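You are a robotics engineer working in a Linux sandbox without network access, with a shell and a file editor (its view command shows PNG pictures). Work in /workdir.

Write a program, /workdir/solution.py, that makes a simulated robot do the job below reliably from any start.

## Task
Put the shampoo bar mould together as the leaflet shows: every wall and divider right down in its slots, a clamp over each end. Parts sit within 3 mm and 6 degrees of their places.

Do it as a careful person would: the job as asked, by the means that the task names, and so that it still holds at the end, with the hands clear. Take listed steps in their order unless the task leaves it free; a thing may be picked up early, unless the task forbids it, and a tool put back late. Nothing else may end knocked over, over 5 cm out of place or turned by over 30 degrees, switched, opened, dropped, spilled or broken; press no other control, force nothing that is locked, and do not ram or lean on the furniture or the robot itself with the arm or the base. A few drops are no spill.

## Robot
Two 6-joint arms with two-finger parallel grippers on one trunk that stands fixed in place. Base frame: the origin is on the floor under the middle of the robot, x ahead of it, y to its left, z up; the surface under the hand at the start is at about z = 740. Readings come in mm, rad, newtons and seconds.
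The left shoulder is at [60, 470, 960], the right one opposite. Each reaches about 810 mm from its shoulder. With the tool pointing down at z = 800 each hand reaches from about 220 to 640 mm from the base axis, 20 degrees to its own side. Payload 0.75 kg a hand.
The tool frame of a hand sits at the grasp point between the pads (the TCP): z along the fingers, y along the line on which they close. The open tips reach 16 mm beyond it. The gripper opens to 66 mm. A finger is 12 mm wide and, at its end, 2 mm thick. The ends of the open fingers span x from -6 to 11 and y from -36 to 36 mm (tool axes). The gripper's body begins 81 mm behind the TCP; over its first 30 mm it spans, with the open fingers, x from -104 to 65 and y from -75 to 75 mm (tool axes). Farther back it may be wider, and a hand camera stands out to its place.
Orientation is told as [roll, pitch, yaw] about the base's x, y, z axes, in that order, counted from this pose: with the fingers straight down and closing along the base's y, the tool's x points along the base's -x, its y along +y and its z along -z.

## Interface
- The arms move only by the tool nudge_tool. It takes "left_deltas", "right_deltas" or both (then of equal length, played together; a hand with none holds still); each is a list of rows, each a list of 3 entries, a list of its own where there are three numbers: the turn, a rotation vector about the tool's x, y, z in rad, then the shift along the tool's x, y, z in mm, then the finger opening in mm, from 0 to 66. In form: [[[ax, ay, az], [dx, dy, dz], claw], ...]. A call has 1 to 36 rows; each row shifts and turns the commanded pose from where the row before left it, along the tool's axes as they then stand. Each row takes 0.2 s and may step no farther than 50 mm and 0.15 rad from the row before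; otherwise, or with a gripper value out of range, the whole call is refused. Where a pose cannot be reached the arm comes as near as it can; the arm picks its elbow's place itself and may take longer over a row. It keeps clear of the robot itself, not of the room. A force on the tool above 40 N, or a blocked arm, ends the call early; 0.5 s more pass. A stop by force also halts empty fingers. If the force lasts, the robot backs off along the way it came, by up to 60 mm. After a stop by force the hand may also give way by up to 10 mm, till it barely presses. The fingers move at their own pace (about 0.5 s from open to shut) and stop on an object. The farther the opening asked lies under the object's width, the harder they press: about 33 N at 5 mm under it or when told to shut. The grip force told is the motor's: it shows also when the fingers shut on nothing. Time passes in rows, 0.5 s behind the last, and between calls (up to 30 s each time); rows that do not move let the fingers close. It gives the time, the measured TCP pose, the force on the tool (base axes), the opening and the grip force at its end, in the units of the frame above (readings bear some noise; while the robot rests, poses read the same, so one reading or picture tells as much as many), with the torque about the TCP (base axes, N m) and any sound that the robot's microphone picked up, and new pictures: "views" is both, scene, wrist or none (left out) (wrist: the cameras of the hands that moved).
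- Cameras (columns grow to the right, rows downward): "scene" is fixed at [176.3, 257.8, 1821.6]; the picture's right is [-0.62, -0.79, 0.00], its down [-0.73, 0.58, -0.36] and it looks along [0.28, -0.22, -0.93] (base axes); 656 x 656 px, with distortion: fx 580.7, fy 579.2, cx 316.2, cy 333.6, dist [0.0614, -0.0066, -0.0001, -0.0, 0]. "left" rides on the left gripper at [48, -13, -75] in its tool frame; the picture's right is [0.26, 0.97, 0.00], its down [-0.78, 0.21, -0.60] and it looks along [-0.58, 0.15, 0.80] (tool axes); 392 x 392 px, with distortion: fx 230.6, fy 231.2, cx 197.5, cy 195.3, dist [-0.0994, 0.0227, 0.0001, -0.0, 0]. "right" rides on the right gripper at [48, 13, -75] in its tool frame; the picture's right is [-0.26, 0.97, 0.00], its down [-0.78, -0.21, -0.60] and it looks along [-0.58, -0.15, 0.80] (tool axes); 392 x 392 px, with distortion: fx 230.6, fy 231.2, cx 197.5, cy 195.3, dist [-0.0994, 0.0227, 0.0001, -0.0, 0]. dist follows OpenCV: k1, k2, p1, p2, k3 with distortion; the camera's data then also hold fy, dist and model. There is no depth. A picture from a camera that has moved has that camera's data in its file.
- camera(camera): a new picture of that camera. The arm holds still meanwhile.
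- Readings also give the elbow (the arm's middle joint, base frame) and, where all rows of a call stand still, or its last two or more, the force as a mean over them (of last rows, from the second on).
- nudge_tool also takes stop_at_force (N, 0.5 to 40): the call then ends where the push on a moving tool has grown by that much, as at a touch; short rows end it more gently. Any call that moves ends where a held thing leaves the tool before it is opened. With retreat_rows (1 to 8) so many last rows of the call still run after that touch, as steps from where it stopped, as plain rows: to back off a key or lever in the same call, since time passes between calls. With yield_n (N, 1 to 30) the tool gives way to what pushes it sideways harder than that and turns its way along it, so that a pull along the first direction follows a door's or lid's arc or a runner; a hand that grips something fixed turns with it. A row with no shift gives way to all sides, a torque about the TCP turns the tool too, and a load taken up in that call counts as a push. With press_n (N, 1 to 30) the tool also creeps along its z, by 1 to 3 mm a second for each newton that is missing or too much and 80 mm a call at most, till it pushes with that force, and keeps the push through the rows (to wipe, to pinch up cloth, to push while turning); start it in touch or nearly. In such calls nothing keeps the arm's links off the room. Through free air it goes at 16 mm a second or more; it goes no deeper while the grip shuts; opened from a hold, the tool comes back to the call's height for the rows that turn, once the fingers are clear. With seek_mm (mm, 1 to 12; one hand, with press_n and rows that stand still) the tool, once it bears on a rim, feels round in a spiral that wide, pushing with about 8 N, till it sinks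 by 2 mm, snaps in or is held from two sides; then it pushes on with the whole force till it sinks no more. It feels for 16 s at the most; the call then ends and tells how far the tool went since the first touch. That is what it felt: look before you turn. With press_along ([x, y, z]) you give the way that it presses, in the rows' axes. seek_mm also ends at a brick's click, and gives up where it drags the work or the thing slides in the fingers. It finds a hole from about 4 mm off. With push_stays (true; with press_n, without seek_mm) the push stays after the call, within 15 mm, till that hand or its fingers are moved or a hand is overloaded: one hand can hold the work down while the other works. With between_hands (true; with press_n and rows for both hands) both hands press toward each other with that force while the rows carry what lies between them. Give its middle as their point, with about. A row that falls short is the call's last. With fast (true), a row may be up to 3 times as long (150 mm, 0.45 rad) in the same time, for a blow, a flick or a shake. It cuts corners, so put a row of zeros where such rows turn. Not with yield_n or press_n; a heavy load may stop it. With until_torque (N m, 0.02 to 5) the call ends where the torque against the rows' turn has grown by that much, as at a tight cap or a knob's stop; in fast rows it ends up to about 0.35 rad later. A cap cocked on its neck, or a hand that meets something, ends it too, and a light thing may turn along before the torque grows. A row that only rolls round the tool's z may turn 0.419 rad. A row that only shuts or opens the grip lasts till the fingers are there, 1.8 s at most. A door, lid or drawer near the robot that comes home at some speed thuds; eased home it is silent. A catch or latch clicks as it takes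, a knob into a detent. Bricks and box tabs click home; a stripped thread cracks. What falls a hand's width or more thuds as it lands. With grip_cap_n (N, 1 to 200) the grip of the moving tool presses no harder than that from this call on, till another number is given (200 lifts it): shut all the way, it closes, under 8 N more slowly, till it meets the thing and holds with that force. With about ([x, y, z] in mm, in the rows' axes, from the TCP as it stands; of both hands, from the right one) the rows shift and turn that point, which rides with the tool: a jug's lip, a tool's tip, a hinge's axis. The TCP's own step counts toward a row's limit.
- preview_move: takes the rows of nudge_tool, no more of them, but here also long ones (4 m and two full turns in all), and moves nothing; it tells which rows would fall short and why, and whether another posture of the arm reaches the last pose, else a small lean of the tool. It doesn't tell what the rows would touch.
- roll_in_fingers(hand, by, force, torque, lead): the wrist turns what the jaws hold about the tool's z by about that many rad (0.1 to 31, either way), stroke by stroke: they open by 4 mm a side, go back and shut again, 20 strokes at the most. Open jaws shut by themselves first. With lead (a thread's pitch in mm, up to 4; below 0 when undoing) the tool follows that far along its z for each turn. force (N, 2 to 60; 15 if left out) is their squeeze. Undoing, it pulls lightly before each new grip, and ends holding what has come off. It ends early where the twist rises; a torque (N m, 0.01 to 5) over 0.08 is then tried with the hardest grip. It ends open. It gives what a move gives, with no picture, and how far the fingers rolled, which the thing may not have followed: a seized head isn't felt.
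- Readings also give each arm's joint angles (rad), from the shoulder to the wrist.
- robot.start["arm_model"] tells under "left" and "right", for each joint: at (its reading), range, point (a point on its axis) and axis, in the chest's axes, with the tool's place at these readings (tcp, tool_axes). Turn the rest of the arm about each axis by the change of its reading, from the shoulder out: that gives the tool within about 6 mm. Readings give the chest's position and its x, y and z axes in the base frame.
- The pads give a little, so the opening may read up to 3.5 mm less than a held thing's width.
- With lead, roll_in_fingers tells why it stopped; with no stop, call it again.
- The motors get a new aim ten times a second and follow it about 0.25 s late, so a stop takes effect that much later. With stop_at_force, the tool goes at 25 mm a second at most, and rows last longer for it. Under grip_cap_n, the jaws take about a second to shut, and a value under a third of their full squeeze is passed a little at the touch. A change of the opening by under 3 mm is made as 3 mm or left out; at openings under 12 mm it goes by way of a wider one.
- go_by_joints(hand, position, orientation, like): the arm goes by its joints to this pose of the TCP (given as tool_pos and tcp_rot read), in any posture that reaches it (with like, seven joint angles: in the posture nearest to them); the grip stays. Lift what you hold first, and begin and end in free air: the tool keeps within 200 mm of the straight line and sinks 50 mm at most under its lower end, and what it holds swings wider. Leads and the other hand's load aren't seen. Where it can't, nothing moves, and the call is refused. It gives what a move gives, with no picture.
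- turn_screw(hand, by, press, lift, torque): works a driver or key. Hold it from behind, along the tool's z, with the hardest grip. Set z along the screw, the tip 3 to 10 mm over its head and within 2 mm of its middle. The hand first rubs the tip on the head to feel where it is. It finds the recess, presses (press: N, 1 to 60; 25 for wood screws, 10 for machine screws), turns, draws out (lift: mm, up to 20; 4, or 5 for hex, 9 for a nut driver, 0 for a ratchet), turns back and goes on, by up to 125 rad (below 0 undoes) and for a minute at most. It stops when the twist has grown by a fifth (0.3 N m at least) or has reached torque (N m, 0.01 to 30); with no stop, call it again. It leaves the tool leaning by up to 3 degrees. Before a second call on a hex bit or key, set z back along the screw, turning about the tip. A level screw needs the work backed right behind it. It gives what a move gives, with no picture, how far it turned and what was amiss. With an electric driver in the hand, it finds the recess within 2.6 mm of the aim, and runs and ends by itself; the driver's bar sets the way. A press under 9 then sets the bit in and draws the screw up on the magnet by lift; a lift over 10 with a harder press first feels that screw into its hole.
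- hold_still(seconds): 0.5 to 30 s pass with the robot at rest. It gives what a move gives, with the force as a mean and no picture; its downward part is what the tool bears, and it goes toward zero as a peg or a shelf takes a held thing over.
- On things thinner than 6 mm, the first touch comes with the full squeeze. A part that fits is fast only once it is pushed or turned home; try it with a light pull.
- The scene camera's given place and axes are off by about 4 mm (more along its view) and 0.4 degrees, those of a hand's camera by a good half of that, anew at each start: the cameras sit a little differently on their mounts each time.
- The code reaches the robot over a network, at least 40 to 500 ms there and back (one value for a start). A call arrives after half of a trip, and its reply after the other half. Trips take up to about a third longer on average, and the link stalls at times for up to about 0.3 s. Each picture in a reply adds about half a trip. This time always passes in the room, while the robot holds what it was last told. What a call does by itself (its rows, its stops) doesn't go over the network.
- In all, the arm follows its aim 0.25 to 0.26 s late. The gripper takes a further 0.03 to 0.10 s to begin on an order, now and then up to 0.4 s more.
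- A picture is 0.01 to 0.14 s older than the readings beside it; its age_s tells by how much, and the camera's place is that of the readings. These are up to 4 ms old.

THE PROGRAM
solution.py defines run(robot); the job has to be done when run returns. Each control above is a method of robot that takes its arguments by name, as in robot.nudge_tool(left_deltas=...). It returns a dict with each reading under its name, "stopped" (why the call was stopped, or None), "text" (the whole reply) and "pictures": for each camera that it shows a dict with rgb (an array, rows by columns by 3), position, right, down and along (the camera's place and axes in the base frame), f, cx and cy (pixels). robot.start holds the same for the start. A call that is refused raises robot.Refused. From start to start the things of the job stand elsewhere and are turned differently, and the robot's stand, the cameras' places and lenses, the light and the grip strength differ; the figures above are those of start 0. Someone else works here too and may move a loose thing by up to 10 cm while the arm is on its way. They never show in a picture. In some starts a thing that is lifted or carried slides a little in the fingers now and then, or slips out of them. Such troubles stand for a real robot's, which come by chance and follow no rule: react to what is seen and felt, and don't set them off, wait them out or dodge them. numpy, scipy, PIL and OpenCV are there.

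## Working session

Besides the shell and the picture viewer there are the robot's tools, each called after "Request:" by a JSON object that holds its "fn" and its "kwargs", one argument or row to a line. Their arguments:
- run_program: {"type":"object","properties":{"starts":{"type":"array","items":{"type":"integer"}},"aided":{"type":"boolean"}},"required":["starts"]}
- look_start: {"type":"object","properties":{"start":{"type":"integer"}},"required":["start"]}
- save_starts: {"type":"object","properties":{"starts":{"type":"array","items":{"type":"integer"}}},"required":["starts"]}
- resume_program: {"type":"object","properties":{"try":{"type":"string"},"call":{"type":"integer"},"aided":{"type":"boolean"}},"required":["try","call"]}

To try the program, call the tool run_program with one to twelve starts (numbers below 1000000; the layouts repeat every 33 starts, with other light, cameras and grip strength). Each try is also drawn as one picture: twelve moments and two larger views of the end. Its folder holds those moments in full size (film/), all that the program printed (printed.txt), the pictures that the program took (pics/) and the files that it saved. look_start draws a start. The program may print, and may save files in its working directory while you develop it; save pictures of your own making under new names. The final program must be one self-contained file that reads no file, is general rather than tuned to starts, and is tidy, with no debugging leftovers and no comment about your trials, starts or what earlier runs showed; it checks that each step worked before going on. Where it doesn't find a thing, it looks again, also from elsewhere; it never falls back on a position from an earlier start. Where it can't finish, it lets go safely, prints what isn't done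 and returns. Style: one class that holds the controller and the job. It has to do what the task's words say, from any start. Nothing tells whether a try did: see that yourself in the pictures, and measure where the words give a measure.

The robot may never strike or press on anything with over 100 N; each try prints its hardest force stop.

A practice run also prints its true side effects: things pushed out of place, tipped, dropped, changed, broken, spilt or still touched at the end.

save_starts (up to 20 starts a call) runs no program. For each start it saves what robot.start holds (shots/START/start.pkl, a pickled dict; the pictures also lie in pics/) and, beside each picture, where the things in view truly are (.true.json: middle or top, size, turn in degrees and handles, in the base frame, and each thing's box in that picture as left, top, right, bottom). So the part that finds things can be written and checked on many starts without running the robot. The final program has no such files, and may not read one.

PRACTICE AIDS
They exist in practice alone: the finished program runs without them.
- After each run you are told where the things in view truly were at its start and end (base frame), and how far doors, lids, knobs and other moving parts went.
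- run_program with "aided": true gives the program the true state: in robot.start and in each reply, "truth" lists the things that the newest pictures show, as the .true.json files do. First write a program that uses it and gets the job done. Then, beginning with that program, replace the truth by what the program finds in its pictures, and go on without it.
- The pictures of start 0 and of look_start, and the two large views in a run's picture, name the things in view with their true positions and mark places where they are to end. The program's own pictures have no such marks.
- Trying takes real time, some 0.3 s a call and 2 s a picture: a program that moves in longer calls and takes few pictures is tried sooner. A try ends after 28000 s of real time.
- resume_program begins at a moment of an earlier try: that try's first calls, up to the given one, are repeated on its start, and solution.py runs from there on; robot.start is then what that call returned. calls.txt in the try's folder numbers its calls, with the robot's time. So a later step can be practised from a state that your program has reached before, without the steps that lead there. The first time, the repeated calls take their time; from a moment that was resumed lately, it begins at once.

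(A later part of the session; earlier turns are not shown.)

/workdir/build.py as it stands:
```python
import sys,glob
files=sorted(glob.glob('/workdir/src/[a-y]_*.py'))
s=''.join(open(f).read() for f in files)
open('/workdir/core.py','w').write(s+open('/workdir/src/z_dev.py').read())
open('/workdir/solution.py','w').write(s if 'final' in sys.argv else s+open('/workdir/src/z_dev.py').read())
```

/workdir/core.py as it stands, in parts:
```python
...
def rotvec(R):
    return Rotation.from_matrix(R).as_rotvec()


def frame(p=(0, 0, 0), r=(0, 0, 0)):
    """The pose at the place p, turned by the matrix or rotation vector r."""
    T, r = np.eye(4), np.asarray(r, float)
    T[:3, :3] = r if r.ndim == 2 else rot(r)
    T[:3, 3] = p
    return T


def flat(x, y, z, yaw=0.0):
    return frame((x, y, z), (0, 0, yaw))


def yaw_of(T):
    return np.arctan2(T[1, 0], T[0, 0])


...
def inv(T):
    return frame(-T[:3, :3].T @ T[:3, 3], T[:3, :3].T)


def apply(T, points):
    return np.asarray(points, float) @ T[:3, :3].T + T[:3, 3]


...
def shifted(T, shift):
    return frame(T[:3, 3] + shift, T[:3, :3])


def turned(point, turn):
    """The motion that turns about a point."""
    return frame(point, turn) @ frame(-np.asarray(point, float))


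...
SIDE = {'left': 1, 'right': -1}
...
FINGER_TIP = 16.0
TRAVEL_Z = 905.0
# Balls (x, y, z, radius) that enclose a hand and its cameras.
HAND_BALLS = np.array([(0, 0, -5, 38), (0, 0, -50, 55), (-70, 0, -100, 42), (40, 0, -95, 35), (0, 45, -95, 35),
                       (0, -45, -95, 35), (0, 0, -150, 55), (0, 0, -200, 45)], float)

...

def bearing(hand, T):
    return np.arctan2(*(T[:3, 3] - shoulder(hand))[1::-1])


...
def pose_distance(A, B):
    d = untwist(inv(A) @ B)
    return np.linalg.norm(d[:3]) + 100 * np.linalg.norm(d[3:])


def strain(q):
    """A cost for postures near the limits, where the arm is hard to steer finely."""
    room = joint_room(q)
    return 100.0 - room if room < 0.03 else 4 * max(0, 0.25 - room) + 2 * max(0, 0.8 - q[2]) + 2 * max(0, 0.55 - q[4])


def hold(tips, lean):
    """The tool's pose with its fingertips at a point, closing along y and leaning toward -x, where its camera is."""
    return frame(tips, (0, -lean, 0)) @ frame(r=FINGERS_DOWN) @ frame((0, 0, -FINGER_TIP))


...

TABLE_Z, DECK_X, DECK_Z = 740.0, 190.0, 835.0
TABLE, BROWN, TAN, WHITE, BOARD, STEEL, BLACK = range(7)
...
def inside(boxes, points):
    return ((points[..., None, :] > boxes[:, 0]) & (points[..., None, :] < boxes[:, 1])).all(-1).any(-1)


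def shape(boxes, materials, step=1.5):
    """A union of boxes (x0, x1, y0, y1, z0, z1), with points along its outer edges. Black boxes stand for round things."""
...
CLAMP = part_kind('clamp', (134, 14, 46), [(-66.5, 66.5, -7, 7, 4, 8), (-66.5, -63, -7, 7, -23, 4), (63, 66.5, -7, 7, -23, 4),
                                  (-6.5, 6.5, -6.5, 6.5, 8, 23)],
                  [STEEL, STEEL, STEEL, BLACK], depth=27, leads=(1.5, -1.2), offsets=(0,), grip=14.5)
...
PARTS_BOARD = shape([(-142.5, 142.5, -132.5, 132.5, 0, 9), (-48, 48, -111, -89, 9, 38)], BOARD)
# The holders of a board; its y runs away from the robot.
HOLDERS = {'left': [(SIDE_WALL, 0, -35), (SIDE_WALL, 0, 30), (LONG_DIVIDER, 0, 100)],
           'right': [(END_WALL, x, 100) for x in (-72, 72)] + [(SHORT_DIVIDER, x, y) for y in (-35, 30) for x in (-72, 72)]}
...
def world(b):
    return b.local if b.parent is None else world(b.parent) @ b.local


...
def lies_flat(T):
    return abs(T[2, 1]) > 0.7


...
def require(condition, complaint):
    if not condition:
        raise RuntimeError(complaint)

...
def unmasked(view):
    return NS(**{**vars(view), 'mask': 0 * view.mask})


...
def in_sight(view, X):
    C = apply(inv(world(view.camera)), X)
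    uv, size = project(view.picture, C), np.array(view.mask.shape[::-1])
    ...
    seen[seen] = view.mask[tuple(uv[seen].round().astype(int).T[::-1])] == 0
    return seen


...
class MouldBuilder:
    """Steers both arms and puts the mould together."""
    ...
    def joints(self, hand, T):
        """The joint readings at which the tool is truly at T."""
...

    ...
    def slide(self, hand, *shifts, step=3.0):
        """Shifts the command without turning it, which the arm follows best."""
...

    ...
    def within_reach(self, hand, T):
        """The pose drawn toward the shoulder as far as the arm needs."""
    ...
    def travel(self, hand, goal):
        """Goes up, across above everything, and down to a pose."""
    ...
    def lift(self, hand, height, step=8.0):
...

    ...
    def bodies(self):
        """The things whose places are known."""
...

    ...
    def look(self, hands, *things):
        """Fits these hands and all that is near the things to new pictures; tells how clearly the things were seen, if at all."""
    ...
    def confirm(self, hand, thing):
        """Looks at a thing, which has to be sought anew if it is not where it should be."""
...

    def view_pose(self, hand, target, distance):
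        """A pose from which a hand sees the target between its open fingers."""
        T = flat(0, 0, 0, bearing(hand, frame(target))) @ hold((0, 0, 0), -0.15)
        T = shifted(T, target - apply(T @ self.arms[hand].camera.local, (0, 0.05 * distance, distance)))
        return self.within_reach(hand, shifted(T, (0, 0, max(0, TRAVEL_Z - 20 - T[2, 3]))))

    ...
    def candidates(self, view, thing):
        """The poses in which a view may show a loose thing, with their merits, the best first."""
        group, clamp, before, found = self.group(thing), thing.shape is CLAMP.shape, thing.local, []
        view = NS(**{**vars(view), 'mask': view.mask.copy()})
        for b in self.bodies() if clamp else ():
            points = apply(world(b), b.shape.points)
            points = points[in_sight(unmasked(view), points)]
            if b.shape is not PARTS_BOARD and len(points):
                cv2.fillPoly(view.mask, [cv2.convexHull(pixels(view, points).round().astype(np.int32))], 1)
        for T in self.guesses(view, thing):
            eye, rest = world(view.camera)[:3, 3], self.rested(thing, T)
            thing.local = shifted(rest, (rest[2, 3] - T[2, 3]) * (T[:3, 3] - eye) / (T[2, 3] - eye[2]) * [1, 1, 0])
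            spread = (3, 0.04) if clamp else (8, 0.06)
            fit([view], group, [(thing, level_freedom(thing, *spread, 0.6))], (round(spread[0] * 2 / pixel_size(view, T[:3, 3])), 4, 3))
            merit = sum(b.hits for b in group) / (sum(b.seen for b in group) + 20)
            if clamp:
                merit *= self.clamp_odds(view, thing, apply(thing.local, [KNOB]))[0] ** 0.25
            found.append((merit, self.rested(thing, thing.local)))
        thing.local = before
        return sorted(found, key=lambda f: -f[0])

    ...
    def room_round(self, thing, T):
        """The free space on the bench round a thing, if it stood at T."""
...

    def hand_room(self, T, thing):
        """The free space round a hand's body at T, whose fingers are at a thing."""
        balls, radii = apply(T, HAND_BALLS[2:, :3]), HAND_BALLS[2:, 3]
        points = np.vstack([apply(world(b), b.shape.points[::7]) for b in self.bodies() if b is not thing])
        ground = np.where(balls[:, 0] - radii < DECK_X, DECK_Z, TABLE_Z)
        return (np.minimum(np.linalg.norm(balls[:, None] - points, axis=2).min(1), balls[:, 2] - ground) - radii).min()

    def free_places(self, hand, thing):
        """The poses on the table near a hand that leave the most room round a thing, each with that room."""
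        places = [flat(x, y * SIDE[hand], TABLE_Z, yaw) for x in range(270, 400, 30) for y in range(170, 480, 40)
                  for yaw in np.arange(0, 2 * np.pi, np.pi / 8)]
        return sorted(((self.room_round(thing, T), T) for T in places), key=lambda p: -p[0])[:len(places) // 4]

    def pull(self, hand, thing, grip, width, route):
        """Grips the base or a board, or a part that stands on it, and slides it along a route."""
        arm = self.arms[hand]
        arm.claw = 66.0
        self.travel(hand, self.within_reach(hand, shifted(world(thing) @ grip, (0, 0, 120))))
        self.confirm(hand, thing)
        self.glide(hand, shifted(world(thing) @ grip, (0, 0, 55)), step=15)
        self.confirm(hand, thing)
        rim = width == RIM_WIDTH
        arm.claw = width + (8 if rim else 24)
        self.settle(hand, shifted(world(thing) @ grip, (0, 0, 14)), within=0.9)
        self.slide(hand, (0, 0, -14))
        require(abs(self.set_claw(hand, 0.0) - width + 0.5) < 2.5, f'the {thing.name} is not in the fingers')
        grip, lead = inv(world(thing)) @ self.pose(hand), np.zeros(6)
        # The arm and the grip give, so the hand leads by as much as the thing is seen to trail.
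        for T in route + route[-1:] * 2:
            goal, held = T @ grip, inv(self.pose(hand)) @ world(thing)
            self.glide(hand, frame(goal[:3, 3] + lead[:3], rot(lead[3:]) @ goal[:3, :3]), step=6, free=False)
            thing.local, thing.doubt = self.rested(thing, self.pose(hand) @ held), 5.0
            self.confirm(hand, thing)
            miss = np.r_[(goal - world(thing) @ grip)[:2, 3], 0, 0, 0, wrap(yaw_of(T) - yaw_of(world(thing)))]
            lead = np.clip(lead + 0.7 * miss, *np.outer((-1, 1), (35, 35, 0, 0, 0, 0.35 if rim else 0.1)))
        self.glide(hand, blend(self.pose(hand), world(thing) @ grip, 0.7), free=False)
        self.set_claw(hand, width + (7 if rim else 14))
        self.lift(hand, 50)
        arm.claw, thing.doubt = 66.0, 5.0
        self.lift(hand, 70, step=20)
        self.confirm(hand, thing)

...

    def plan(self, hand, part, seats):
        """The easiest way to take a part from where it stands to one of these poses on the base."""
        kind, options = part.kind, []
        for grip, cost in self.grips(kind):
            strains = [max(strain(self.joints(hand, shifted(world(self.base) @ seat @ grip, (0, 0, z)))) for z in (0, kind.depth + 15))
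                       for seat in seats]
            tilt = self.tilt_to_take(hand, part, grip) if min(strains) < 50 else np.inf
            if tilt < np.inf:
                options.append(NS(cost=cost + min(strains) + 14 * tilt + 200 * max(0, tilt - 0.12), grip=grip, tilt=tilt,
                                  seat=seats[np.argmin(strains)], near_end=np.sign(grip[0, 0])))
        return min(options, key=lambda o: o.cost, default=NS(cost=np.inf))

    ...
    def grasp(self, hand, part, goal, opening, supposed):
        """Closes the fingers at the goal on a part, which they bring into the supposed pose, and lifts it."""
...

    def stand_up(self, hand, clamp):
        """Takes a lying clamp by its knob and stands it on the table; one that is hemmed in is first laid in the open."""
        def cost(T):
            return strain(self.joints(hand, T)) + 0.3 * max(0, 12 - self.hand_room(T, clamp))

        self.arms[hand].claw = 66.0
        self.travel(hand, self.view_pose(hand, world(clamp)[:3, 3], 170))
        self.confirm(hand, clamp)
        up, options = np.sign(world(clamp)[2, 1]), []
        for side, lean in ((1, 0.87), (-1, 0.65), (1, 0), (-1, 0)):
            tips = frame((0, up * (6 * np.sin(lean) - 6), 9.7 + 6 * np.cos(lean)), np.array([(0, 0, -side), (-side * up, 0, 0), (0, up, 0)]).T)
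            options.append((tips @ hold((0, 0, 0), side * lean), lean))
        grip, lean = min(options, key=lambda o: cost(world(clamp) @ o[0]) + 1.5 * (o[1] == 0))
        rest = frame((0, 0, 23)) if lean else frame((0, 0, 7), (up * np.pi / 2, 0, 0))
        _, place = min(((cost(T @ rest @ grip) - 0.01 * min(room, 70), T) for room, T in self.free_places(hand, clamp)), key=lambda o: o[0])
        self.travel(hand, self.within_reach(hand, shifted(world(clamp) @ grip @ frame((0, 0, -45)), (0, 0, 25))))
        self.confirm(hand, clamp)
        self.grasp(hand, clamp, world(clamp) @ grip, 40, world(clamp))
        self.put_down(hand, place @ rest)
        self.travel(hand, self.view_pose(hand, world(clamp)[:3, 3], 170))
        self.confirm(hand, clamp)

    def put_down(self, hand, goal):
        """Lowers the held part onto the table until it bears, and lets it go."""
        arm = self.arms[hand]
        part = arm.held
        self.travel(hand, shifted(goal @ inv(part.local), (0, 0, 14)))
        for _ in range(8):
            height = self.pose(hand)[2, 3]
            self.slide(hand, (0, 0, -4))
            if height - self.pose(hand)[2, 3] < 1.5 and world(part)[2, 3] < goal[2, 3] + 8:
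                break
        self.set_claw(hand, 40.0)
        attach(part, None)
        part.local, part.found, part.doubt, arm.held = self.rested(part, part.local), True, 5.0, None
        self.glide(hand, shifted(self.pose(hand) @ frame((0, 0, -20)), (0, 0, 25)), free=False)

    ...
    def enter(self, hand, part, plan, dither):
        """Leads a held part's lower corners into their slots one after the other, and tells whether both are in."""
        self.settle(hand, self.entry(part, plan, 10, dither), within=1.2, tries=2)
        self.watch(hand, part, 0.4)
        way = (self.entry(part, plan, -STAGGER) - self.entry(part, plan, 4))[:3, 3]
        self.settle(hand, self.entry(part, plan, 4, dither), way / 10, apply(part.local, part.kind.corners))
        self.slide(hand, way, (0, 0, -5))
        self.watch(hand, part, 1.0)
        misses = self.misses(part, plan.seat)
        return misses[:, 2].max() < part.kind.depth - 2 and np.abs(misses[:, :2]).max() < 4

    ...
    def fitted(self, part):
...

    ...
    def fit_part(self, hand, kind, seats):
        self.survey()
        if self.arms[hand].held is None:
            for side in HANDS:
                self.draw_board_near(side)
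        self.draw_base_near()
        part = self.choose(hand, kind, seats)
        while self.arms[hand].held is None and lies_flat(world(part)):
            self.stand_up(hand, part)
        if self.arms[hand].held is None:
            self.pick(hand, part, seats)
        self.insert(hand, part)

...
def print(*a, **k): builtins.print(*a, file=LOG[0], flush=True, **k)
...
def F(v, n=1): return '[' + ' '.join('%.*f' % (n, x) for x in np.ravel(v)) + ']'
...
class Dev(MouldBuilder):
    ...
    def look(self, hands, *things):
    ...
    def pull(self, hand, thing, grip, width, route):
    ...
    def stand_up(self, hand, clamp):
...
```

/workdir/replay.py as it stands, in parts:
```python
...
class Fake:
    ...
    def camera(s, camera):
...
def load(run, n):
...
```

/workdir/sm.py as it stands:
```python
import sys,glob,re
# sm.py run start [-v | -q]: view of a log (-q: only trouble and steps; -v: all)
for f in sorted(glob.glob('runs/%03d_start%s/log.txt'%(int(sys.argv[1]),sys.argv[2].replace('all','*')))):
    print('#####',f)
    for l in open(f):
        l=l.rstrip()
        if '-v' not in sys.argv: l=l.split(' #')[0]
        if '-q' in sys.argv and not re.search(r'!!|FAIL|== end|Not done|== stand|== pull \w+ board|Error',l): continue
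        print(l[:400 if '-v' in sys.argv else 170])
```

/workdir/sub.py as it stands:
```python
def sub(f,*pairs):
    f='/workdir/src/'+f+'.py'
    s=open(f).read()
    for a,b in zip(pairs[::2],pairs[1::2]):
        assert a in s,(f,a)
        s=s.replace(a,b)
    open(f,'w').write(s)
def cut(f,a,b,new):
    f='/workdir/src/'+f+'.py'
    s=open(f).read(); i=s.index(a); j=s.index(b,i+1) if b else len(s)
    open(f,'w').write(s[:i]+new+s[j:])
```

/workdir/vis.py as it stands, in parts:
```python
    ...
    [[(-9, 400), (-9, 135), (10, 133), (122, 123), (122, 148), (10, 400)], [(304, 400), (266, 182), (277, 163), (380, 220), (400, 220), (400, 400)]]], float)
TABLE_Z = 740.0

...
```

View /workdir/start0/pics/000_scene.png

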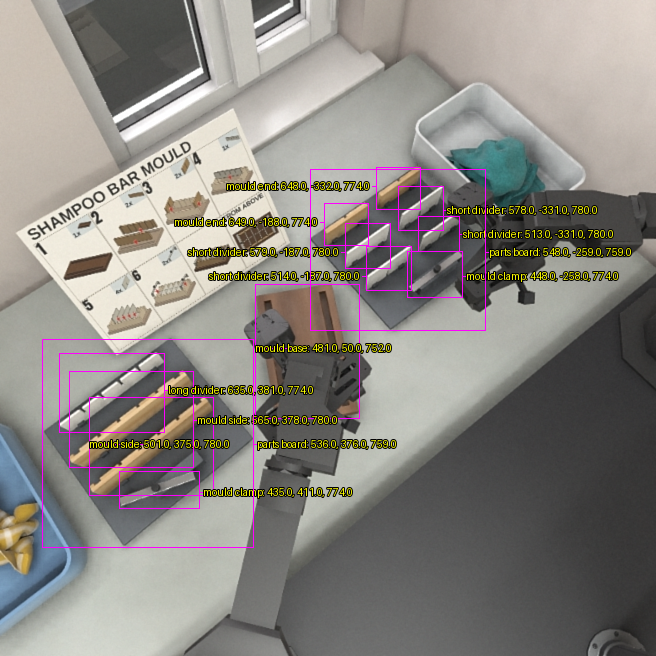

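```bash
cd /workdir && ls runs | tail -8; ls runs/019_start1 | grep -v look_ ; cat t8.py; cat dd.py; python - <<'E'
import json
d=json.load(open('shots/1/pics/000_scene.true.json')) if False else None
import glob
f=glob.glob('shots/1/**/*scene*.true.json',recursive=True)[0]
d=json.load(open(f))
for t in (d if isinstance(d,list) else d.get('things',d)): print(t)
E
```

```text
016_start7
017_start4
017_start5
017_start7
018_start1
018_start10
019_start1
019_start10
calls.txt
film
film.png
log.txt
pics
printed.txt
solution.py
from replay import *
for n in (83,86,89):
    m,hands,things=load('19:1',n); m.look(hands,*things); clamp=things[0]; hand='right'
    up=np.sign(world(clamp)[2,1]); print('knob dir',F(world(clamp)[:3,2],2),'at',F(world(clamp)[:3,3]),'base',F(world(m.base)[:3,3]))
    for side, lean in ((1, 0.87), (-1, 0.65), (1, 0), (-1, 0)):
        tips = frame((0, up * (6 * np.sin(lean) - 6), 9.7 + 6 * np.cos(lean)), np.array([(0, 0, -side), (-side * up, 0, 0), (0, up, 0)]).T)
        T=world(clamp)@tips @ hold((0, 0, 0), side * lean)
        print(side,lean,'z',F(T[:3,2],2),F(T[:3,3]),'q',F(m.joints(hand,T),2),'strain %.1f room %.0f'%(strain(m.joints(hand,T)),m.hand_room(T,clamp)))
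import pickle, json, glob, numpy as np, cv2
from core import *
def shot(n):
    st = pickle.load(open('/workdir/shots/%d/start.pkl' % n, 'rb'))
    tr = json.load(open(glob.glob('/workdir/shots/%d/pics/*scene.true.json' % n)[0]))
    tr = tr if isinstance(tr, list) else tr.get('things', tr)
    p = st['pictures']['scene']
    return make_view(p, body(None, camera_pose(p))), tr, st
def ortho(view, xs, ys, z):
    X = np.stack([*np.meshgrid(xs, ys, indexing='ij'), np.full((len(xs), len(ys)), z)], -1)
    return sample(view.image, project(view.picture, apply(inv(world(view.camera)), X)))
def grid(ims, cols):
    ims = list(ims)
    while len(ims) % cols: ims.append(np.zeros_like(ims[0]))
    return np.vstack([np.hstack(ims[i:i + cols]) for i in range(0, len(ims), cols)])
{'name': 'mould base', 'centre': [528.0, 16.0, 752.0], 'size': [270.0, 156.0, 24.0], 'yaw': 168.0, 'tilt': 0, 'foot_top_z': [740.0, 764.0], 'box': [284, 212, 434, 339]}
{'name': 'mould side', 'centre': [523.0, 293.0, 780.0], 'size': [240.0, 12.0, 62.0], 'yaw': -91.0, 'tilt': 0, 'foot_top_z': [749.0, 811.0], 'box': [227, 130, 308, 227]}
{'name': 'mould end', 'centre': [655.0, -263.0, 774.0], 'size': [108.0, 10.0, 50.0], 'yaw': -90.0, 'tilt': 0, 'foot_top_z': [749.0, 799.0], 'box': [475, 308, 513, 345]}
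{'name': 'mould clamp', 'centre': [370.0, -315.0, 747.0], 'size': [134.0, 14.0, 46.0], 'yaw': 112.0, 'tilt': 90, 'foot_top_z': [740.0, 754.0], 'box': [380, 421, 445, 464]}
{'name': 'mould side', 'centre': [588.0, 293.0, 780.0], 'size': [240.0, 12.0, 62.0], 'yaw': -91.0, 'tilt': 0, 'foot_top_z': [749.0, 811.0], 'box': [251, 111, 332, 208]}
{'name': 'mould end', 'centre': [655.0, -407.0, 774.0], 'size': [108.0, 10.0, 50.0], 'yaw': -90.0, 'tilt': 0, 'foot_top_z': [749.0, 799.0], 'box': [530, 363, 579, 407]}
{'name': 'mould clamp', 'centre': [392.0, 353.0, 767.0], 'size': [134.0, 14.0, 46.0], 'yaw': -152.0, 'tilt': 4, 'foot_top_z': [740.0, 795.0], 'box': [189, 171, 221, 233]}
{'name': 'long divider', 'centre': [658.0, 292.0, 774.0], 'size': [209.0, 4.0, 50.0], 'yaw': -91.0, 'tilt': 0, 'foot_top_z': [749.0, 799.0], 'box': [284, 100, 350, 181]}
{'name': 'short divider', 'centre': [520.0, -263.0, 780.0], 'size': [109.0, 4.0, 62.0], 'yaw': -90.0, 'tilt': 0, 'foot_top_z': [749.0, 811.0], 'box': [428, 352, 466, 387]}
{'name': 'short divider', 'centre': [520.0, -407.0, 780.0], 'size': [109.0, 4.0, 62.0], 'yaw': -90.0, 'tilt': 0, 'foot_top_z': [749.0, 811.0], 'box': [510, 436, 531, 453]}
{'name': 'short divider', 'centre': [585.0, -263.0, 780.0], 'size': [109.0, 4.0, 62.0], 'yaw': -90.0, 'tilt': 0, 'foot_top_z': [749.0, 811.0], 'box': [451, 331, 493, 367]}
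{'name': 'short divider', 'centre': [585.0, -407.0, 780.0], 'size': [109.0, 4.0, 62.0], 'yaw': -90.0, 'tilt': 0, 'foot_top_z': [749.0, 811.0], 'box': [523, 399, 555, 430]}
{'name': 'parts board', 'centre': [555.0, -335.0, 759.0], 'size': [285.0, 265.0, 38.0], 'yaw': -90.0, 'tilt': 0, 'foot_top_z': [740.0, 778.0], 'box': [389, 299, 583, 480]}
{'name': 'teal t-shirt', 'centre': [556.0, -618.0, 776.0], 'corners': [[459.0, -693.0, 748.0], [583.0, -709.0, 757.0], [671.0, -565.0, 750.0], [502.0, -558.0, 802.0]], 'top_z': 848.0, 'own_corners': [[569.0, -700.0, 746.0], [552.0, -631.0, 745.0], [660.0, -571.0, 745.0], [481.0, -675.0, 745.0]], 'lies_open': 0.19, 'neck': [581.0, -540.0, 750.0], 'box': [547, 439, 646, 568]}
{'name': 'laundry tub', 'centre': [565.0, -626.0, 782.0], 'size': [200.0, 320.0, 85.0], 'yaw': -90.0, 'tilt': 0, 'foot_top_z': [740.0, 825.0], 'box': [505, 410, 663, 611]}
```

```bash
cd /workdir && python build.py && python t8.py 2>&1 | grep -v '^    L' ; python sm.py 19 1 | sed -n '/stand up/,$p' | head -40
```

```text
knob dir [-0.92 -0.38 0.00] at [372.2 -314.9 747.7] base [342.6 -3.4 740.0]
1 0.87 z [0.70 0.29 -0.65] [348.4 -324.7 756.7] q [0.62 0.61 2.71 -2.88 1.08 3.12] strain 101.4 room -36
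-1 0.65 z [0.56 0.23 -0.80] [349.9 -324.1 758.2] q [0.59 0.43 2.64 -2.82 0.62 -0.14] strain 101.3 room 14
1 0 z [-0.00 0.00 -1.00] [357.7 -320.9 757.8] q [0.52 0.41 2.20 -0.15 0.51 0.26] strain 0.1 room 42
-1 0 z [-0.00 0.00 -1.00] [357.7 -320.9 757.8] q [0.52 0.41 2.20 -0.15 0.51 -2.88] strain 0.6 room 58
knob dir [-0.74 -0.67 0.01] at [270.4 -211.3 747.3] base [342.6 -3.6 740.0]
1 0.87 z [0.56 0.51 -0.66] [251.4 -228.6 756.6] q [1.12 0.63 2.75 -2.78 1.12 -3.09] strain 101.3 room -81
-1 0.65 z [0.44 0.40 -0.80] [252.6 -227.5 758.0] q [1.06 0.43 2.69 -2.75 0.66 -0.09] strain 101.2 room -80
1 0 z [-0.01 -0.01 -1.00] [258.9 -221.8 757.5] q [0.93 0.38 2.27 -0.11 0.48 0.30] strain 0.1 room 25
-1 0 z [-0.01 -0.01 -1.00] [258.9 -221.8 757.5] q [0.93 0.38 2.27 -0.11 0.48 -2.84] strain 0.5 room -18
knob dir [-0.73 -0.68 0.11] at [271.5 -208.8 750.3] base [342.8 -4.1 740.0]
1 0.87 z [0.51 0.46 -0.73] [253.4 -225.5 762.0] q [1.09 0.51 2.72 -2.77 0.89 3.10] strain 101.3 room -66
-1 0.65 z [0.38 0.34 -0.86] [254.7 -224.3 763.3] q [1.04 0.36 2.64 -2.64 0.46 -0.24] strain 101.1 room -64
1 0 z [-0.07 -0.09 -0.99] [260.8 -218.6 762.0] q [0.93 0.42 2.17 -0.08 0.63 0.26] strain 0.0 room 14
-1 0 z [-0.07 -0.09 -0.99] [260.8 -218.6 762.0] q [0.93 0.42 2.17 -0.08 0.63 -2.88] strain 0.5 room -8
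== stand up right
    L83 clamp 0.91 abs [2.2 0.1 0.7] dyaw 0 tilt 90
    L84 clamp 0.73 abs [1.6 0.4 0.6] dyaw 0 tilt 90
    L85 clamp 0.72 abs [1.5 -0.6 0.1] dyaw 1 tilt 90
== stand up right
    L86 clamp 0.66 abs [1.4 -0.3 0.3] dyaw 0 tilt 90
    L87 clamp 0.75 abs [0.8 0.0 0.3] dyaw 0 tilt 90
  !! stop right stopped in row 8 (right hand): the force on the tool passed its limit at 46 N (the readings are from after the stop); the commanded pose is now the measur
  !! stop right stopped in row 6 (right hand): the force on the tool passed its limit at 44 N (the readings are from after the stop); the commanded pose is now the measur
    L88 clamp 0.67 abs [2.4 -0.3 3.3] dyaw 0 tilt 90
== stand up right
    L89 clamp 0.83 abs [2.5 0.2 3.3] dyaw 0 tilt 90
    L90 clamp 0.75 abs [2.2 0.0 3.2] dyaw -0 tilt 90
    L91 clamp 0.65 abs [5.4 3.3 -2.3] dyaw 0 tilt 90
== stand up right
    L92 clamp 0.65 abs [5.7 2.7 -2.2] dyaw 0 tilt 90
    L93 clamp 0.79 abs [5.6 2.1 -2.1] dyaw 0 tilt 90
  !! stop right None ["right hand out of reach, approached as far as the arm can: row 6 (row 6: the arm would meet the robot's body; short by 4.0 mm and 0.0 rad)", 'stops
  !! stop right stopped in row 4 (right hand): the force on the tool passed its limit at 50 N (the readings are from after the stop); the commanded pose is now the measur
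    L94 clamp 0.64 abs [0.0 0.9 3.5] dyaw -1 tilt 90
== stand up right
    L95 clamp 0.65 abs [0.2 1.3 3.8] dyaw -1 tilt 90
    L96 clamp 0.86 abs [-0.6 0.7 3.6] dyaw -0 tilt 90
  !! stop right stopped in row 5 (right hand): the force on the tool passed its limit at 47 N (the readings are from after the stop); the commanded pose is now the measur
    L97 clamp 0.69 abs [0.9 -3.1 5.3] dyaw 0 tilt 90
== stand up right
    L98 clamp 0.68 abs [0.6 -3.0 5.1] dyaw 0 tilt 90
    L99 clamp 0.85 abs [0.5 -3.6 5.0] dyaw 0 tilt 90
  !! stop right stopped in row 5 (right hand): the force on the tool passed its limit at 48 N (the readings are from after the stop); the commanded pose is now the measur
    L100 clamp 0.62 abs [3.1 -0.8 0.7] dyaw 1 tilt 90
== stand up right
    L101 clamp 0.86 abs [4.8 1.6 1.8] dyaw 1 tilt 90
    L102 clamp 0.71 abs [4.0 1.5 1.8] dyaw 1 tilt 90
  !! stop right stopped in row 5 (right hand): the force on the tool passed its limit at 44 N (the readings are from after the stop); the commanded pose is now the measur
  !! stop right stopped in row 5 (right hand): the force on the tool passed its limit at 44 N (the readings are from after the stop); the commanded pose is now the measur
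    L103 clamp 0.64 abs [3.6 -1.3 1.2] dyaw 1 tilt 90
== stand up right
    L104 clamp 0.64 abs [3.7 -1.2 1.4] dyaw 1 tilt 90
    L105 clamp 0.72 abs [3.2 -1.6 1.3] dyaw 1 tilt 90
  !! stop right stopped in row 8 (right hand): the force on the tool passed its limit at 40 N (the readings are from after the stop); the commanded pose is now the measur
```

View /workdir/runs/019_start1/film.png

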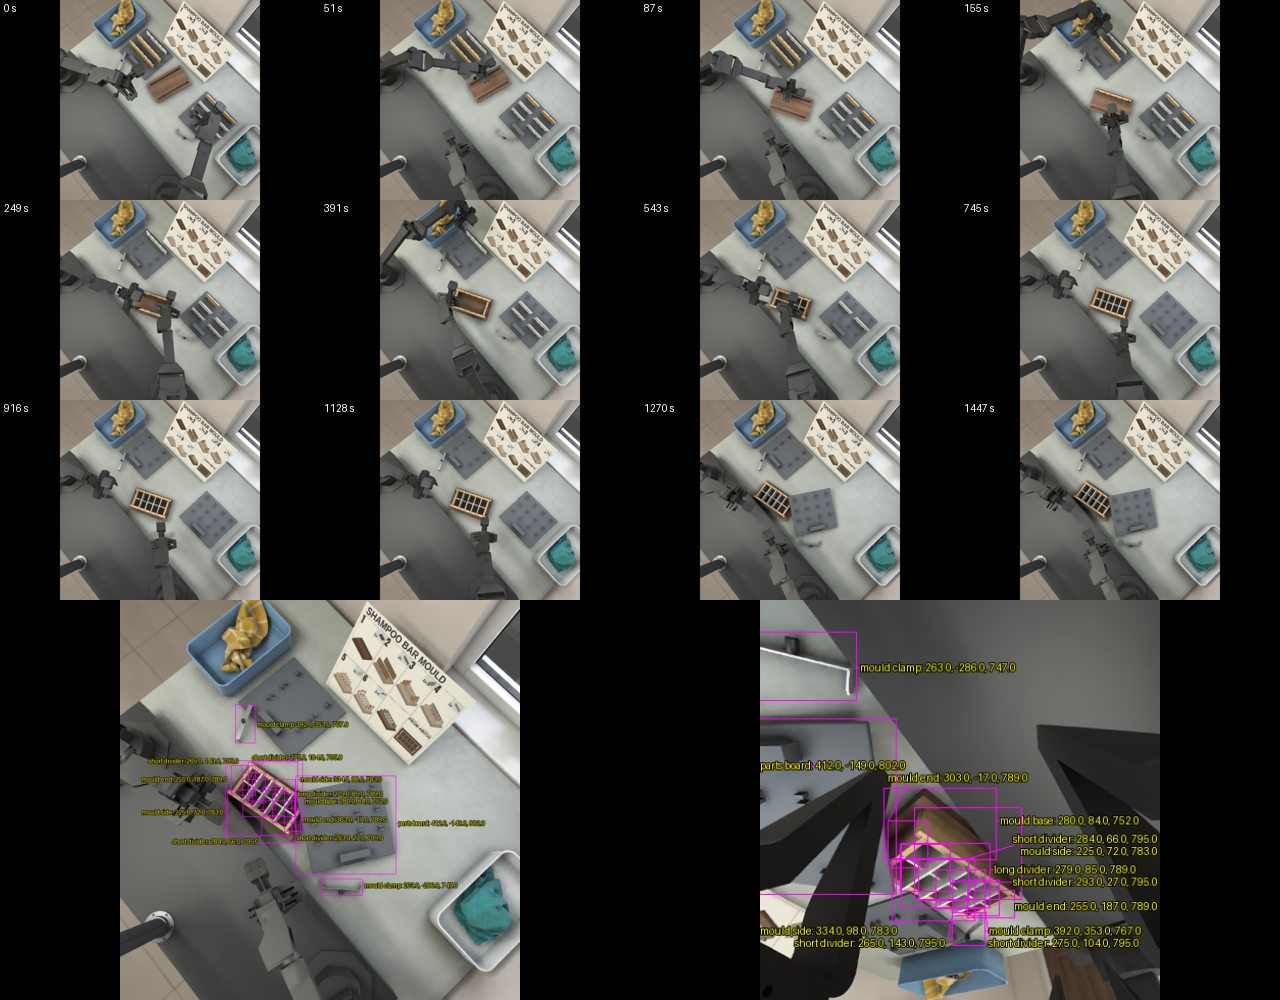

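```bash
cd /workdir && python sm.py 19 1 -v | grep '!! stop' | sed 's/(the readings.*measur//' | cut -c1-260 | head -14; grep -n -i 'stop' runs/019_start1/calls.txt | cut -c1-250 | head -8
```

```text
  !! stop right None ["right hand out of reach, approached as far as the arm can: row 3 (row 3: the arm would meet the robot's body; short by 3.0 mm and 0.0 rad)"] [261.9 73.5 809.2]
  !! stop right stopped in row 8 (right hand): the force on the tool passed its limit at 46 N ed one'] [258.5 -220.4 765.
  !! stop right stopped in row 6 (right hand): the force on the tool passed its limit at 44 N ed one'] [260.2 -220.0 765.
  !! stop right None ["right hand out of reach, approached as far as the arm can: row 6 (row 6: the arm would meet the robot's body; short by 4.0 mm and 0.0 rad)", 'stops so far: 2, the hardest at 46 N'] [262.3 -215.3 764.2]
  !! stop right stopped in row 4 (right hand): the force on the tool passed its limit at 50 N ed one'] [262.3 -215.1 764.
  !! stop right stopped in row 5 (right hand): the force on the tool passed its limit at 47 N ed one'] [264.3 -212.1 767.
  !! stop right stopped in row 5 (right hand): the force on the tool passed its limit at 48 N ed one'] [256.9 -223.6 770.
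  !! stop right stopped in row 5 (right hand): the force on the tool passed its limit at 44 N ed one'] [258.9 -217.8 765.
  !! stop right stopped in row 5 (right hand): the force on the tool passed its limit at 44 N ed one'] [259.0 -217.7 765.
  !! stop right stopped in row 8 (right hand): the force on the tool passed its limit at 40 N ed one'] [259.5 -222.3 769.
  !! stop right stopped in row 2 (right hand): the force on the tool passed its limit at 41 N ed one'] [259.5 -221.9 770.
  !! stop right stopped in row 6 (right hand): the force on the tool passed its limit at 48 N ed one'] [257.2 -222.1 770
  !! stop right stopped in row 4 (right hand): the force on the tool passed its limit at 42 N ed one'] [254.5 -225.2 771
  !! stop right stopped in row 7 (right hand): the force on the tool passed its limit at 49 N ed one'] [257.9 -223.8 767
```

```bash
cd /workdir && grep -n '^' runs/019_start1/calls.txt | sed -n '560,640p' | cut -c1-130 | head -5; python - <<'E'
from replay import *
m,hands,things=load('19:1',88)
print({k:v for k,v in m.reading.items() if k.startswith('right')})
arm=m.arms['right']; print(arm.shift, np.degrees(rotvec(arm.turn)))
m,hands,things=load('19:1',94)
arm=m.arms['right']; print(arm.shift, np.degrees(rotvec(arm.turn)))
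E
python replay.py 19:1 87 87z 93 83z 84z 85z >/dev/null
```

```text
560:560 964.0 s nudge_tool
561:561 966.0 s nudge_tool
562:562 966.3 s camera
563:563 968.3 s nudge_tool
564:564 970.6 s nudge_tool
{'right_tool_pos': [222.9, -239.1, 880.1], 'right_tcp_rot': [-0.057, 0.112, 0.878], 'right_contact_force': [1.9, 1.2, 4.2], 'right_ft_torque': [-0.17, 0.17, -0.02], 'right_width': 40.3, 'right_finger_force': 0.0, 'right_joint angles': [0.988, 0.021, 0.0, 2.194, -0.052, 1.044, 0.134], 'right_elbow': [96.0, -415.2, 1258.8], "right joints allow a turn about the tool's z of": [2.793, -3.142]}
[4.4 2.4 4.3] [0.4 3.9 0.2]
[4.1 1.7 6.8] [0.2 3.9 0.2]
```

View /workdir/v/m.png

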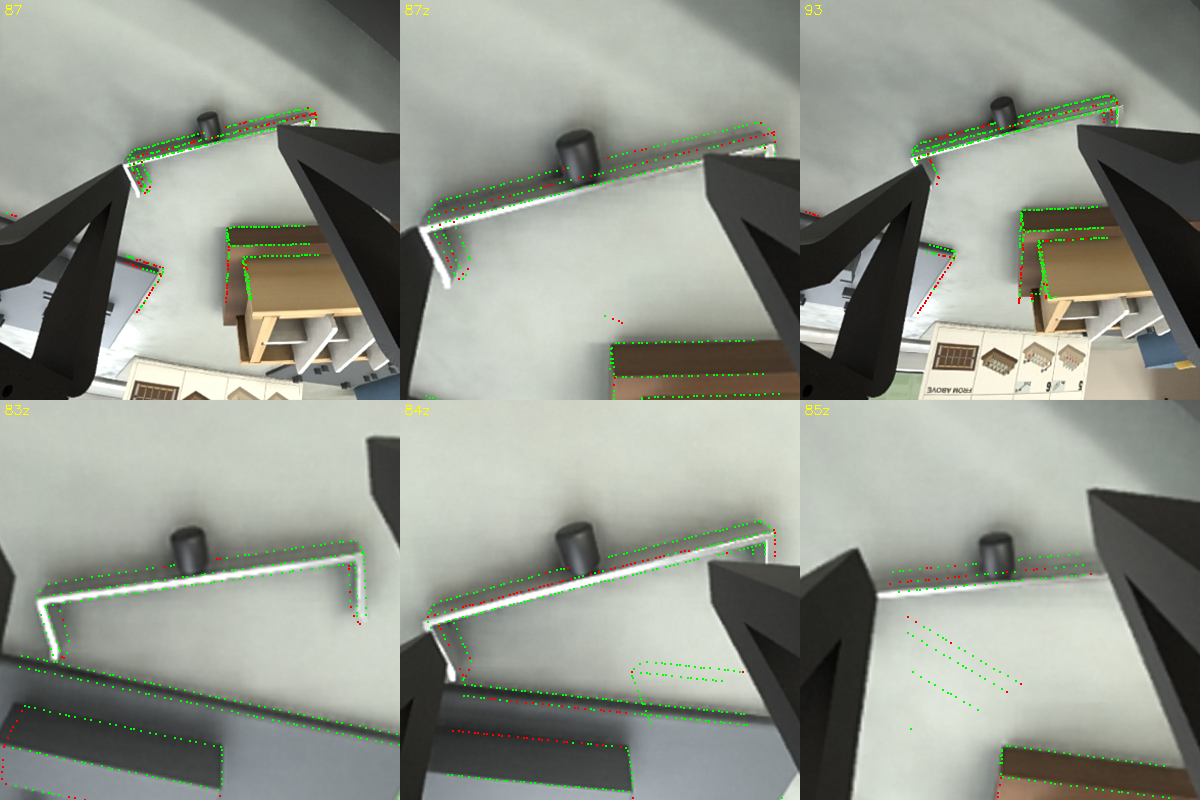

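```bash
cd /workdir && python - <<'E'
from sub import *
sub('c_parts', "TABLE_Z, DECK_X, DECK_Z = 740.0, 190.0, 835.0", "TABLE_Z = 740.0")
sub('b_arm', "TRAVEL_Z = 905.0\n", "TRAVEL_Z = 905.0\n# The front edge and the top of the deck on which the arms stand.\nDECK_X, DECK_Z = 200.0, 845.0\n",
 "def bearing(hand, T):", '''def deck_room(T):
    """How far a hand at T is from the robot's deck."""
    x, _, z = apply(T, HAND_BALLS[:, :3]).T
    return (np.hypot(np.maximum(x - DECK_X, 0), np.maximum(z - DECK_Z, 0)) - HAND_BALLS[:, 3]).min()


def bearing(hand, T):''')
sub('f_find', '''        """A pose from which a hand sees the target between its open fingers."""
        T = flat(0, 0, 0, bearing(hand, frame(target))) @ hold((0, 0, 0), -0.15)
        T = shifted(T, target - apply(T @ self.arms[hand].camera.local, (0, 0.05 * distance, distance)))''',
'''        """A pose from which a hand looks down on the target, past its fingertips."""
        T = flat(0, 0, 0, bearing(hand, frame(target))) @ hold((0, 0, 0), 0.1)
        T = shifted(T, target - apply(T @ self.arms[hand].camera.local, distance * np.array([0, -0.42, 0.9])))''',
'''            points = apply(world(b), b.shape.points)
            points = points[in_sight(unmasked(view), points)]
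            if b.shape is not PARTS_BOARD and len(points):''',
'''            points = apply(world(b), HOLDER_FIELD if b.shape is PARTS_BOARD else b.shape.points)
            points = points[in_sight(unmasked(view), points)]
            if len(points):''')
sub('c_parts', "# The holders of a board; its y runs away from the robot.\n", "# The holders of a board, which are as black as a clamp's knob; its y runs away from the robot.\nHOLDER_FIELD = shape([(-125, 125, -48, 113, 9, 22)], BOARD).points\n")
cut('g_job', "    def hand_room(self", "    def pull(", '''    def hand_room(self, T, thing):
        """The free space round a hand's body at T, whose fingers are at a thing."""
        balls, radii = apply(T, HAND_BALLS[2:, :3]), HAND_BALLS[2:, 3]
        points = np.vstack([apply(world(b), b.shape.points[::7]) for b in self.bodies() if b is not thing])
        room = np.minimum(np.linalg.norm(balls[:, None] - points, axis=2).min(1), balls[:, 2] - TABLE_Z) - radii
        return min(room.min(), deck_room(T))

    def work_cost(self, hand, T, thing):
        """How awkward it is for a hand to be at T with its fingers at a thing."""
        return strain(self.joints(hand, T)) + 0.3 * max(0, 12 - self.hand_room(T, thing))

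    def free_place(self, hand, thing, cost):
        """The pose on the open table near a hand that has room round it for a thing and the least further cost."""
        places = [flat(x, y * SIDE[hand], TABLE_Z, yaw) for x in range(290, 400, 25) for y in range(170, 440, 35)
                  for yaw in np.arange(0, 2 * np.pi, np.pi / 8)]
        places = sorted(((self.room_round(thing, T), T) for T in places), key=lambda p: -p[0])[:len(places) // 2]
        return min(places, key=lambda p: cost(p[1]) + 0.08 * max(0, 40 - p[0]))[1]

''')
sub('g_job', '''        for T in route + route[-1:] * 2:
            goal''', '''        for k, T in enumerate(route + route[-1:] * 2):
            if k >= len(route) and pose_distance(T, world(thing)) < 22:
                break
            goal''',
'''        self.slide(hand, way, (0, 0, -5))
''', '''        self.slide(hand, 1.15 * way)
        self.lift(hand, -5, step=3)
''',
'''            strains = [max(strain(self.joints(hand, shifted(world(self.base) @ seat @ grip, (0, 0, z)))) for z in (0, kind.depth + 15))
                       for seat in seats]
''','''            strains = [self.seat_cost(hand, kind, seat @ grip) for seat in seats]
''',
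'''    def plan(self, hand, part, seats):''', '''    def seat_cost(self, hand, kind, grip):
        """How awkward it is to bring a part home with the tool at this pose on the base."""
        T = world(self.base) @ grip
        cost = max(strain(self.joints(hand, shifted(T, (0, 0, z)))) for z in (0, kind.depth + 15)) + 0.2 * max(0, 15 - deck_room(T))
        pads = np.mgrid[-9:15:2, -1:2:2, -14:18:5].reshape(3, -1).T * [1, kind.thick / 2 + 2.5, 1]
        return cost + 100 * (cost > 50 or any(inside(p.shape.boxes, apply(inv(p.home) @ grip, pads)).any()
                                              for p in self.parts if self.fitted(p)))

    def plan(self, hand, part, seats):''')
cut('g_job', "    def stand_up(self", "    def put_down(", '''    def stand_up(self, hand, clamp):
        """Takes a lying clamp by its knob with a leaning hand, and stands it on the table.

        If there is no room for that, an upright hand first lays it where there is.
        """
        def easiest(T, grips):
            return min(((self.work_cost(hand, T @ grip, clamp), grip) for grip in grips), key=lambda g: g[0])

        self.inspect(hand, clamp)
        up = np.sign(world(clamp)[2, 1])
        grips = [frame((0, up * (6 * np.sin(lean) - 4), 9.7 + 6 * np.cos(lean)), np.array([(0, 0, -side), (-side * up, 0, 0), (0, up, 0)]).T)
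                 @ hold((0, 0, 0), side * lean) for side, lean in ((1, 0.87), (-1, 0.65), (1, 0), (-1, 0))]
        if easiest(world(clamp), grips[:2])[0] > 2:
            grip, lying = easiest(world(clamp), grips[2:])[1], frame((0, 0, 7), (up * np.pi / 2, 0, 0))
            place = self.free_place(hand, clamp, lambda T: easiest(T @ lying, [grip])[0] + easiest(T @ lying, grips[:2])[0])
            self.carry(hand, clamp, grip, place @ lying)
        (cost, grip), standing = easiest(world(clamp), grips[:2]), frame(-CLAMP.foot)
        require(cost < 5, 'there is no room to stand the clamp up')
        self.carry(hand, clamp, grip, self.free_place(hand, clamp, lambda T: easiest(T @ standing, [grip])[0]) @ standing)
        require(not lies_flat(world(clamp)), 'the clamp does not stand')

    def inspect(self, hand, part):
        self.arms[hand].claw = 66.0
        self.travel(hand, self.view_pose(hand, world(part)[:3, 3], 190))
        self.confirm(hand, part)

    def carry(self, hand, part, grip, goal):
        """Takes a part that lies on the bench to another pose there."""
        self.travel(hand, self.within_reach(hand, shifted(world(part) @ grip @ frame((0, 0, -45)), (0, 0, 25))))
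        self.confirm(hand, part)
        self.grasp(hand, part, world(part) @ grip, 40, world(part))
        self.put_down(hand, goal)
        self.inspect(hand, part)

''')
sub('g_job', "        while self.arms[hand].held is None and lies_flat(world(part)):", "        if self.arms[hand].held is None and lies_flat(world(part)):")
E
python build.py && cat > t8.py <<'E'
from replay import *
import time
m,hands,things=load('19:1',83); m.look(hands,*things); clamp=things[0]; hand='right'
def show(tag,T): print(tag,'tool z',F(T[:3,2],2),F(T[:3,3]),'q',F(m.joints(hand,T),2),'strain %.1f room %.0f'%(strain(m.joints(hand,T)),m.hand_room(T,clamp)))
def carry(hand,part,grip,goal):
    show('take',world(part)@grip); show('put',goal@grip); print('  place',F(goal[:3,3]),'knob',F(goal[:3,2],2),'room',m.room_round(clamp,flat(*goal[:2,3],740,yaw_of(goal))))
    part.local=goal
m.carry=carry; m.inspect=lambda *a:None
T0=clamp.local
for yaw in (0,1,2,3,4,5):
    clamp.local=turned(T0[:3,3],(0,0,yaw))@T0; t=time.time()
    print('yaw',yaw); MouldBuilder.stand_up(m,hand,clamp); print('%.1fs'%(time.time()-t))
E
python t8.py
```

```text
    L83 clamp 0.91 abs [2.2 0.1 0.7] dyaw 0 tilt 90 # board 205/236 *clamp 168/180 0.1s right jump [-0.3 -2.9 0.8] [-0.2 0.6 -0.2] q [0.57 0.07 2.15 -0.07 1.07 0.15]
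yaw 0
take tool z [-0.00 0.00 -1.00] [357.7 -320.9 759.8] q [0.52 0.40 2.20 -0.14 0.52 0.26] strain 0.1 room 44
put tool z [0.00 -0.00 -1.00] [321.0 -254.5 759.0] q [0.75 0.42 2.16 -0.15 0.55 -1.08] strain 0.0 room 44
  place [315.0 -240.0 747.0] knob [0.38 -0.92 0.00] room 49.457684437792274
take tool z [-0.29 0.71 -0.64] [324.9 -263.8 757.9] q [0.23 0.60 2.20 1.16 0.89 -2.75] strain 0.0 room 14
put tool z [-0.64 0.00 -0.76] [300.9 -415.0 788.8] q [0.18 0.50 2.05 0.08 1.23 0.16] strain 0.0 room 23
  place [290.0 -415.0 763.0] knob [0.00 0.00 1.00] room 132.02061806770143
0.8s
yaw 1
take tool z [-0.00 -0.00 -1.00] [369.4 -330.3 759.8] q [0.48 0.42 2.18 -0.15 0.53 -0.78] strain 0.0 room 50
put tool z [0.00 -0.00 -1.00] [321.0 -254.5 759.0] q [0.75 0.42 2.16 -0.15 0.55 -1.08] strain 0.0 room 44
  place [315.0 -240.0 747.0] knob [0.38 -0.92 0.00] room 49.457684437792274
take tool z [-0.29 0.71 -0.64] [324.9 -263.8 757.9] q [0.23 0.60 2.20 1.16 0.89 -2.75] strain 0.0 room 14
put tool z [-0.64 0.00 -0.76] [300.9 -415.0 788.8] q [0.18 0.50 2.05 0.08 1.23 0.16] strain 0.0 room 23
  place [290.0 -415.0 763.0] knob [0.00 0.00 1.00] room 132.02061806770143
0.9s
yaw 2
take tool z [-0.00 -0.00 -1.00] [383.7 -325.5 759.8] q [0.47 0.44 2.12 -0.15 0.56 -1.78] strain 0.0 room 50
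put tool z [0.00 -0.00 -1.00] [321.0 -254.5 759.0] q [0.75 0.42 2.16 -0.15 0.55 -1.08] strain 0.0 room 44
  place [315.0 -240.0 747.0] knob [0.38 -0.92 0.00] room 49.457684437792274
take tool z [-0.29 0.71 -0.64] [324.9 -263.8 757.9] q [0.23 0.60 2.20 1.16 0.89 -2.75] strain 0.0 room 14
put tool z [-0.64 0.00 -0.76] [300.9 -415.0 788.8] q [0.18 0.50 2.05 0.08 1.23 0.16] strain 0.0 room 23
  place [290.0 -415.0 763.0] knob [0.00 0.00 1.00] room 132.02061806770143
0.9s
yaw 3
take tool z [0.00 -0.00 -1.00] [387.4 -311.0 759.8] q [0.50 0.46 2.08 -0.14 0.57 0.39] strain 0.0 room 40
put tool z [0.00 0.00 -1.00] [354.5 -269.0 759.0] q [0.65 0.45 2.10 -0.14 0.58 0.39] strain 0.0 room 55
  place [340.0 -275.0 747.0] knob [0.92 0.38 0.00] room 54.56175359879174
take tool z [-0.56 -0.23 -0.80] [362.3 -265.8 759.4] q [0.57 0.81 1.51 0.06 1.43 0.19] strain 0.0 room 15
put tool z [-0.56 0.56 -0.61] [298.7 -318.7 787.2] q [0.13 0.55 2.13 0.72 1.16 -2.75] strain 0.0 room 38
  place [290.0 -310.0 763.0] knob [0.00 0.00 1.00] room 86.78081963184313
1.0s
yaw 4
take tool z [-0.19 -0.57 -0.80] [379.8 -292.0 760.2] q [0.72 0.79 1.60 -0.38 1.35 -0.29] strain 0.0 room 11
put tool z [-0.56 0.56 -0.61] [298.7 -318.7 787.2] q [0.13 0.55 2.13 0.72 1.16 -2.75] strain 0.0 room 38
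  place [290.0 -310.0 763.0] knob [0.00 0.00 1.00] room 86.78081963184313
0.3s
yaw 5
take tool z [0.48 -0.59 -0.65] [356.0 -294.8 758.7] q [1.01 0.71 2.03 -1.02 1.12 2.74] strain 0.0 room 15
put tool z [-0.64 0.00 -0.76] [300.9 -415.0 788.8] q [0.18 0.50 2.05 0.08 1.23 0.16] strain 0.0 room 23
  place [290.0 -415.0 763.0] knob [0.00 0.00 1.00] room 132.02061806770143
0.3s
```

```bash
cd /workdir && python - <<'E'
from sub import *
sub('g_job', "0.08 * max(0, 40 - p[0]))[1]", "0.08 * max(0, 40 - p[0]) + 0.003 * abs(p[1][1, 3]))[1]")
E
python build.py; python sm.py 19 10 | grep -n 'clamp' | cut -c1-110
```

```text
5:    C4 scene clamp [0.70 0.53] abs [-2.3 -1.6 0.5] dyaw -0 tilt 4
7:    C6 left clamp [0.77 0.51] abs [-1.3 2.3 0.5] dyaw -1 tilt 4
8:    C7 scene clamp [0.67 0.62] abs [-16.8 0.5 -18.0] dyaw 0 tilt 0 lying
10:    C9 right clamp [0.69 0.37] abs [0.2 -1.4 -0.0] dyaw -0 tilt 0
21:    C18 scene clamp [0.63 0.56] abs [1.3 -0.5 -0.0] dyaw -0 tilt 0
23:    C20 right clamp [0.71 0.43] abs [8.6 -0.5 -0.0] dyaw -1 tilt 0
60:    C48 scene clamp [0.62 0.60] abs [1.2 -0.7 -0.0] dyaw -0 tilt 0
62:    C50 right clamp [0.72 0.51] abs [10.9 0.7 -0.0] dyaw -1 tilt 0
246:== pick right clamp [451 -241 771] t 1172.5
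248:    L160 clamp 0.90 abs [5.4 -0.0 1.9] dyaw 0 tilt 0
250:    L161 clamp 0.76 rel [0.1 -1.9 -7.9]
251:    L162 clamp 0.79 rel [-0.6 -1.8 -2.3]
252:    L163 clamp 0.81 rel [0.1 -0.5 -1.6]
254:    L164 clamp 0.80 rel [-0.1 -0.7 -1.4]
255:    L165 clamp 0.80 rel [-0.9 -0.2 -1.5]
258:    L166 clamp 0.88 rel [-0.0 -0.4 -1.7]
260:== pick left clamp [402 395 764] t 1241.5
262:    L168 clamp 0.84 abs [-1.7 0.8 -0.9] dyaw -0 tilt 4
264:    L169 clamp 0.89 rel [2.5 0.1 0.2]
265:    L170 clamp 0.88 rel [2.4 -0.6 -1.1]
266:    L171 clamp 0.91 rel [3.0 -0.3 -1.3]
269:    L172 clamp 0.88 rel [2.6 -0.4 -1.5]
```

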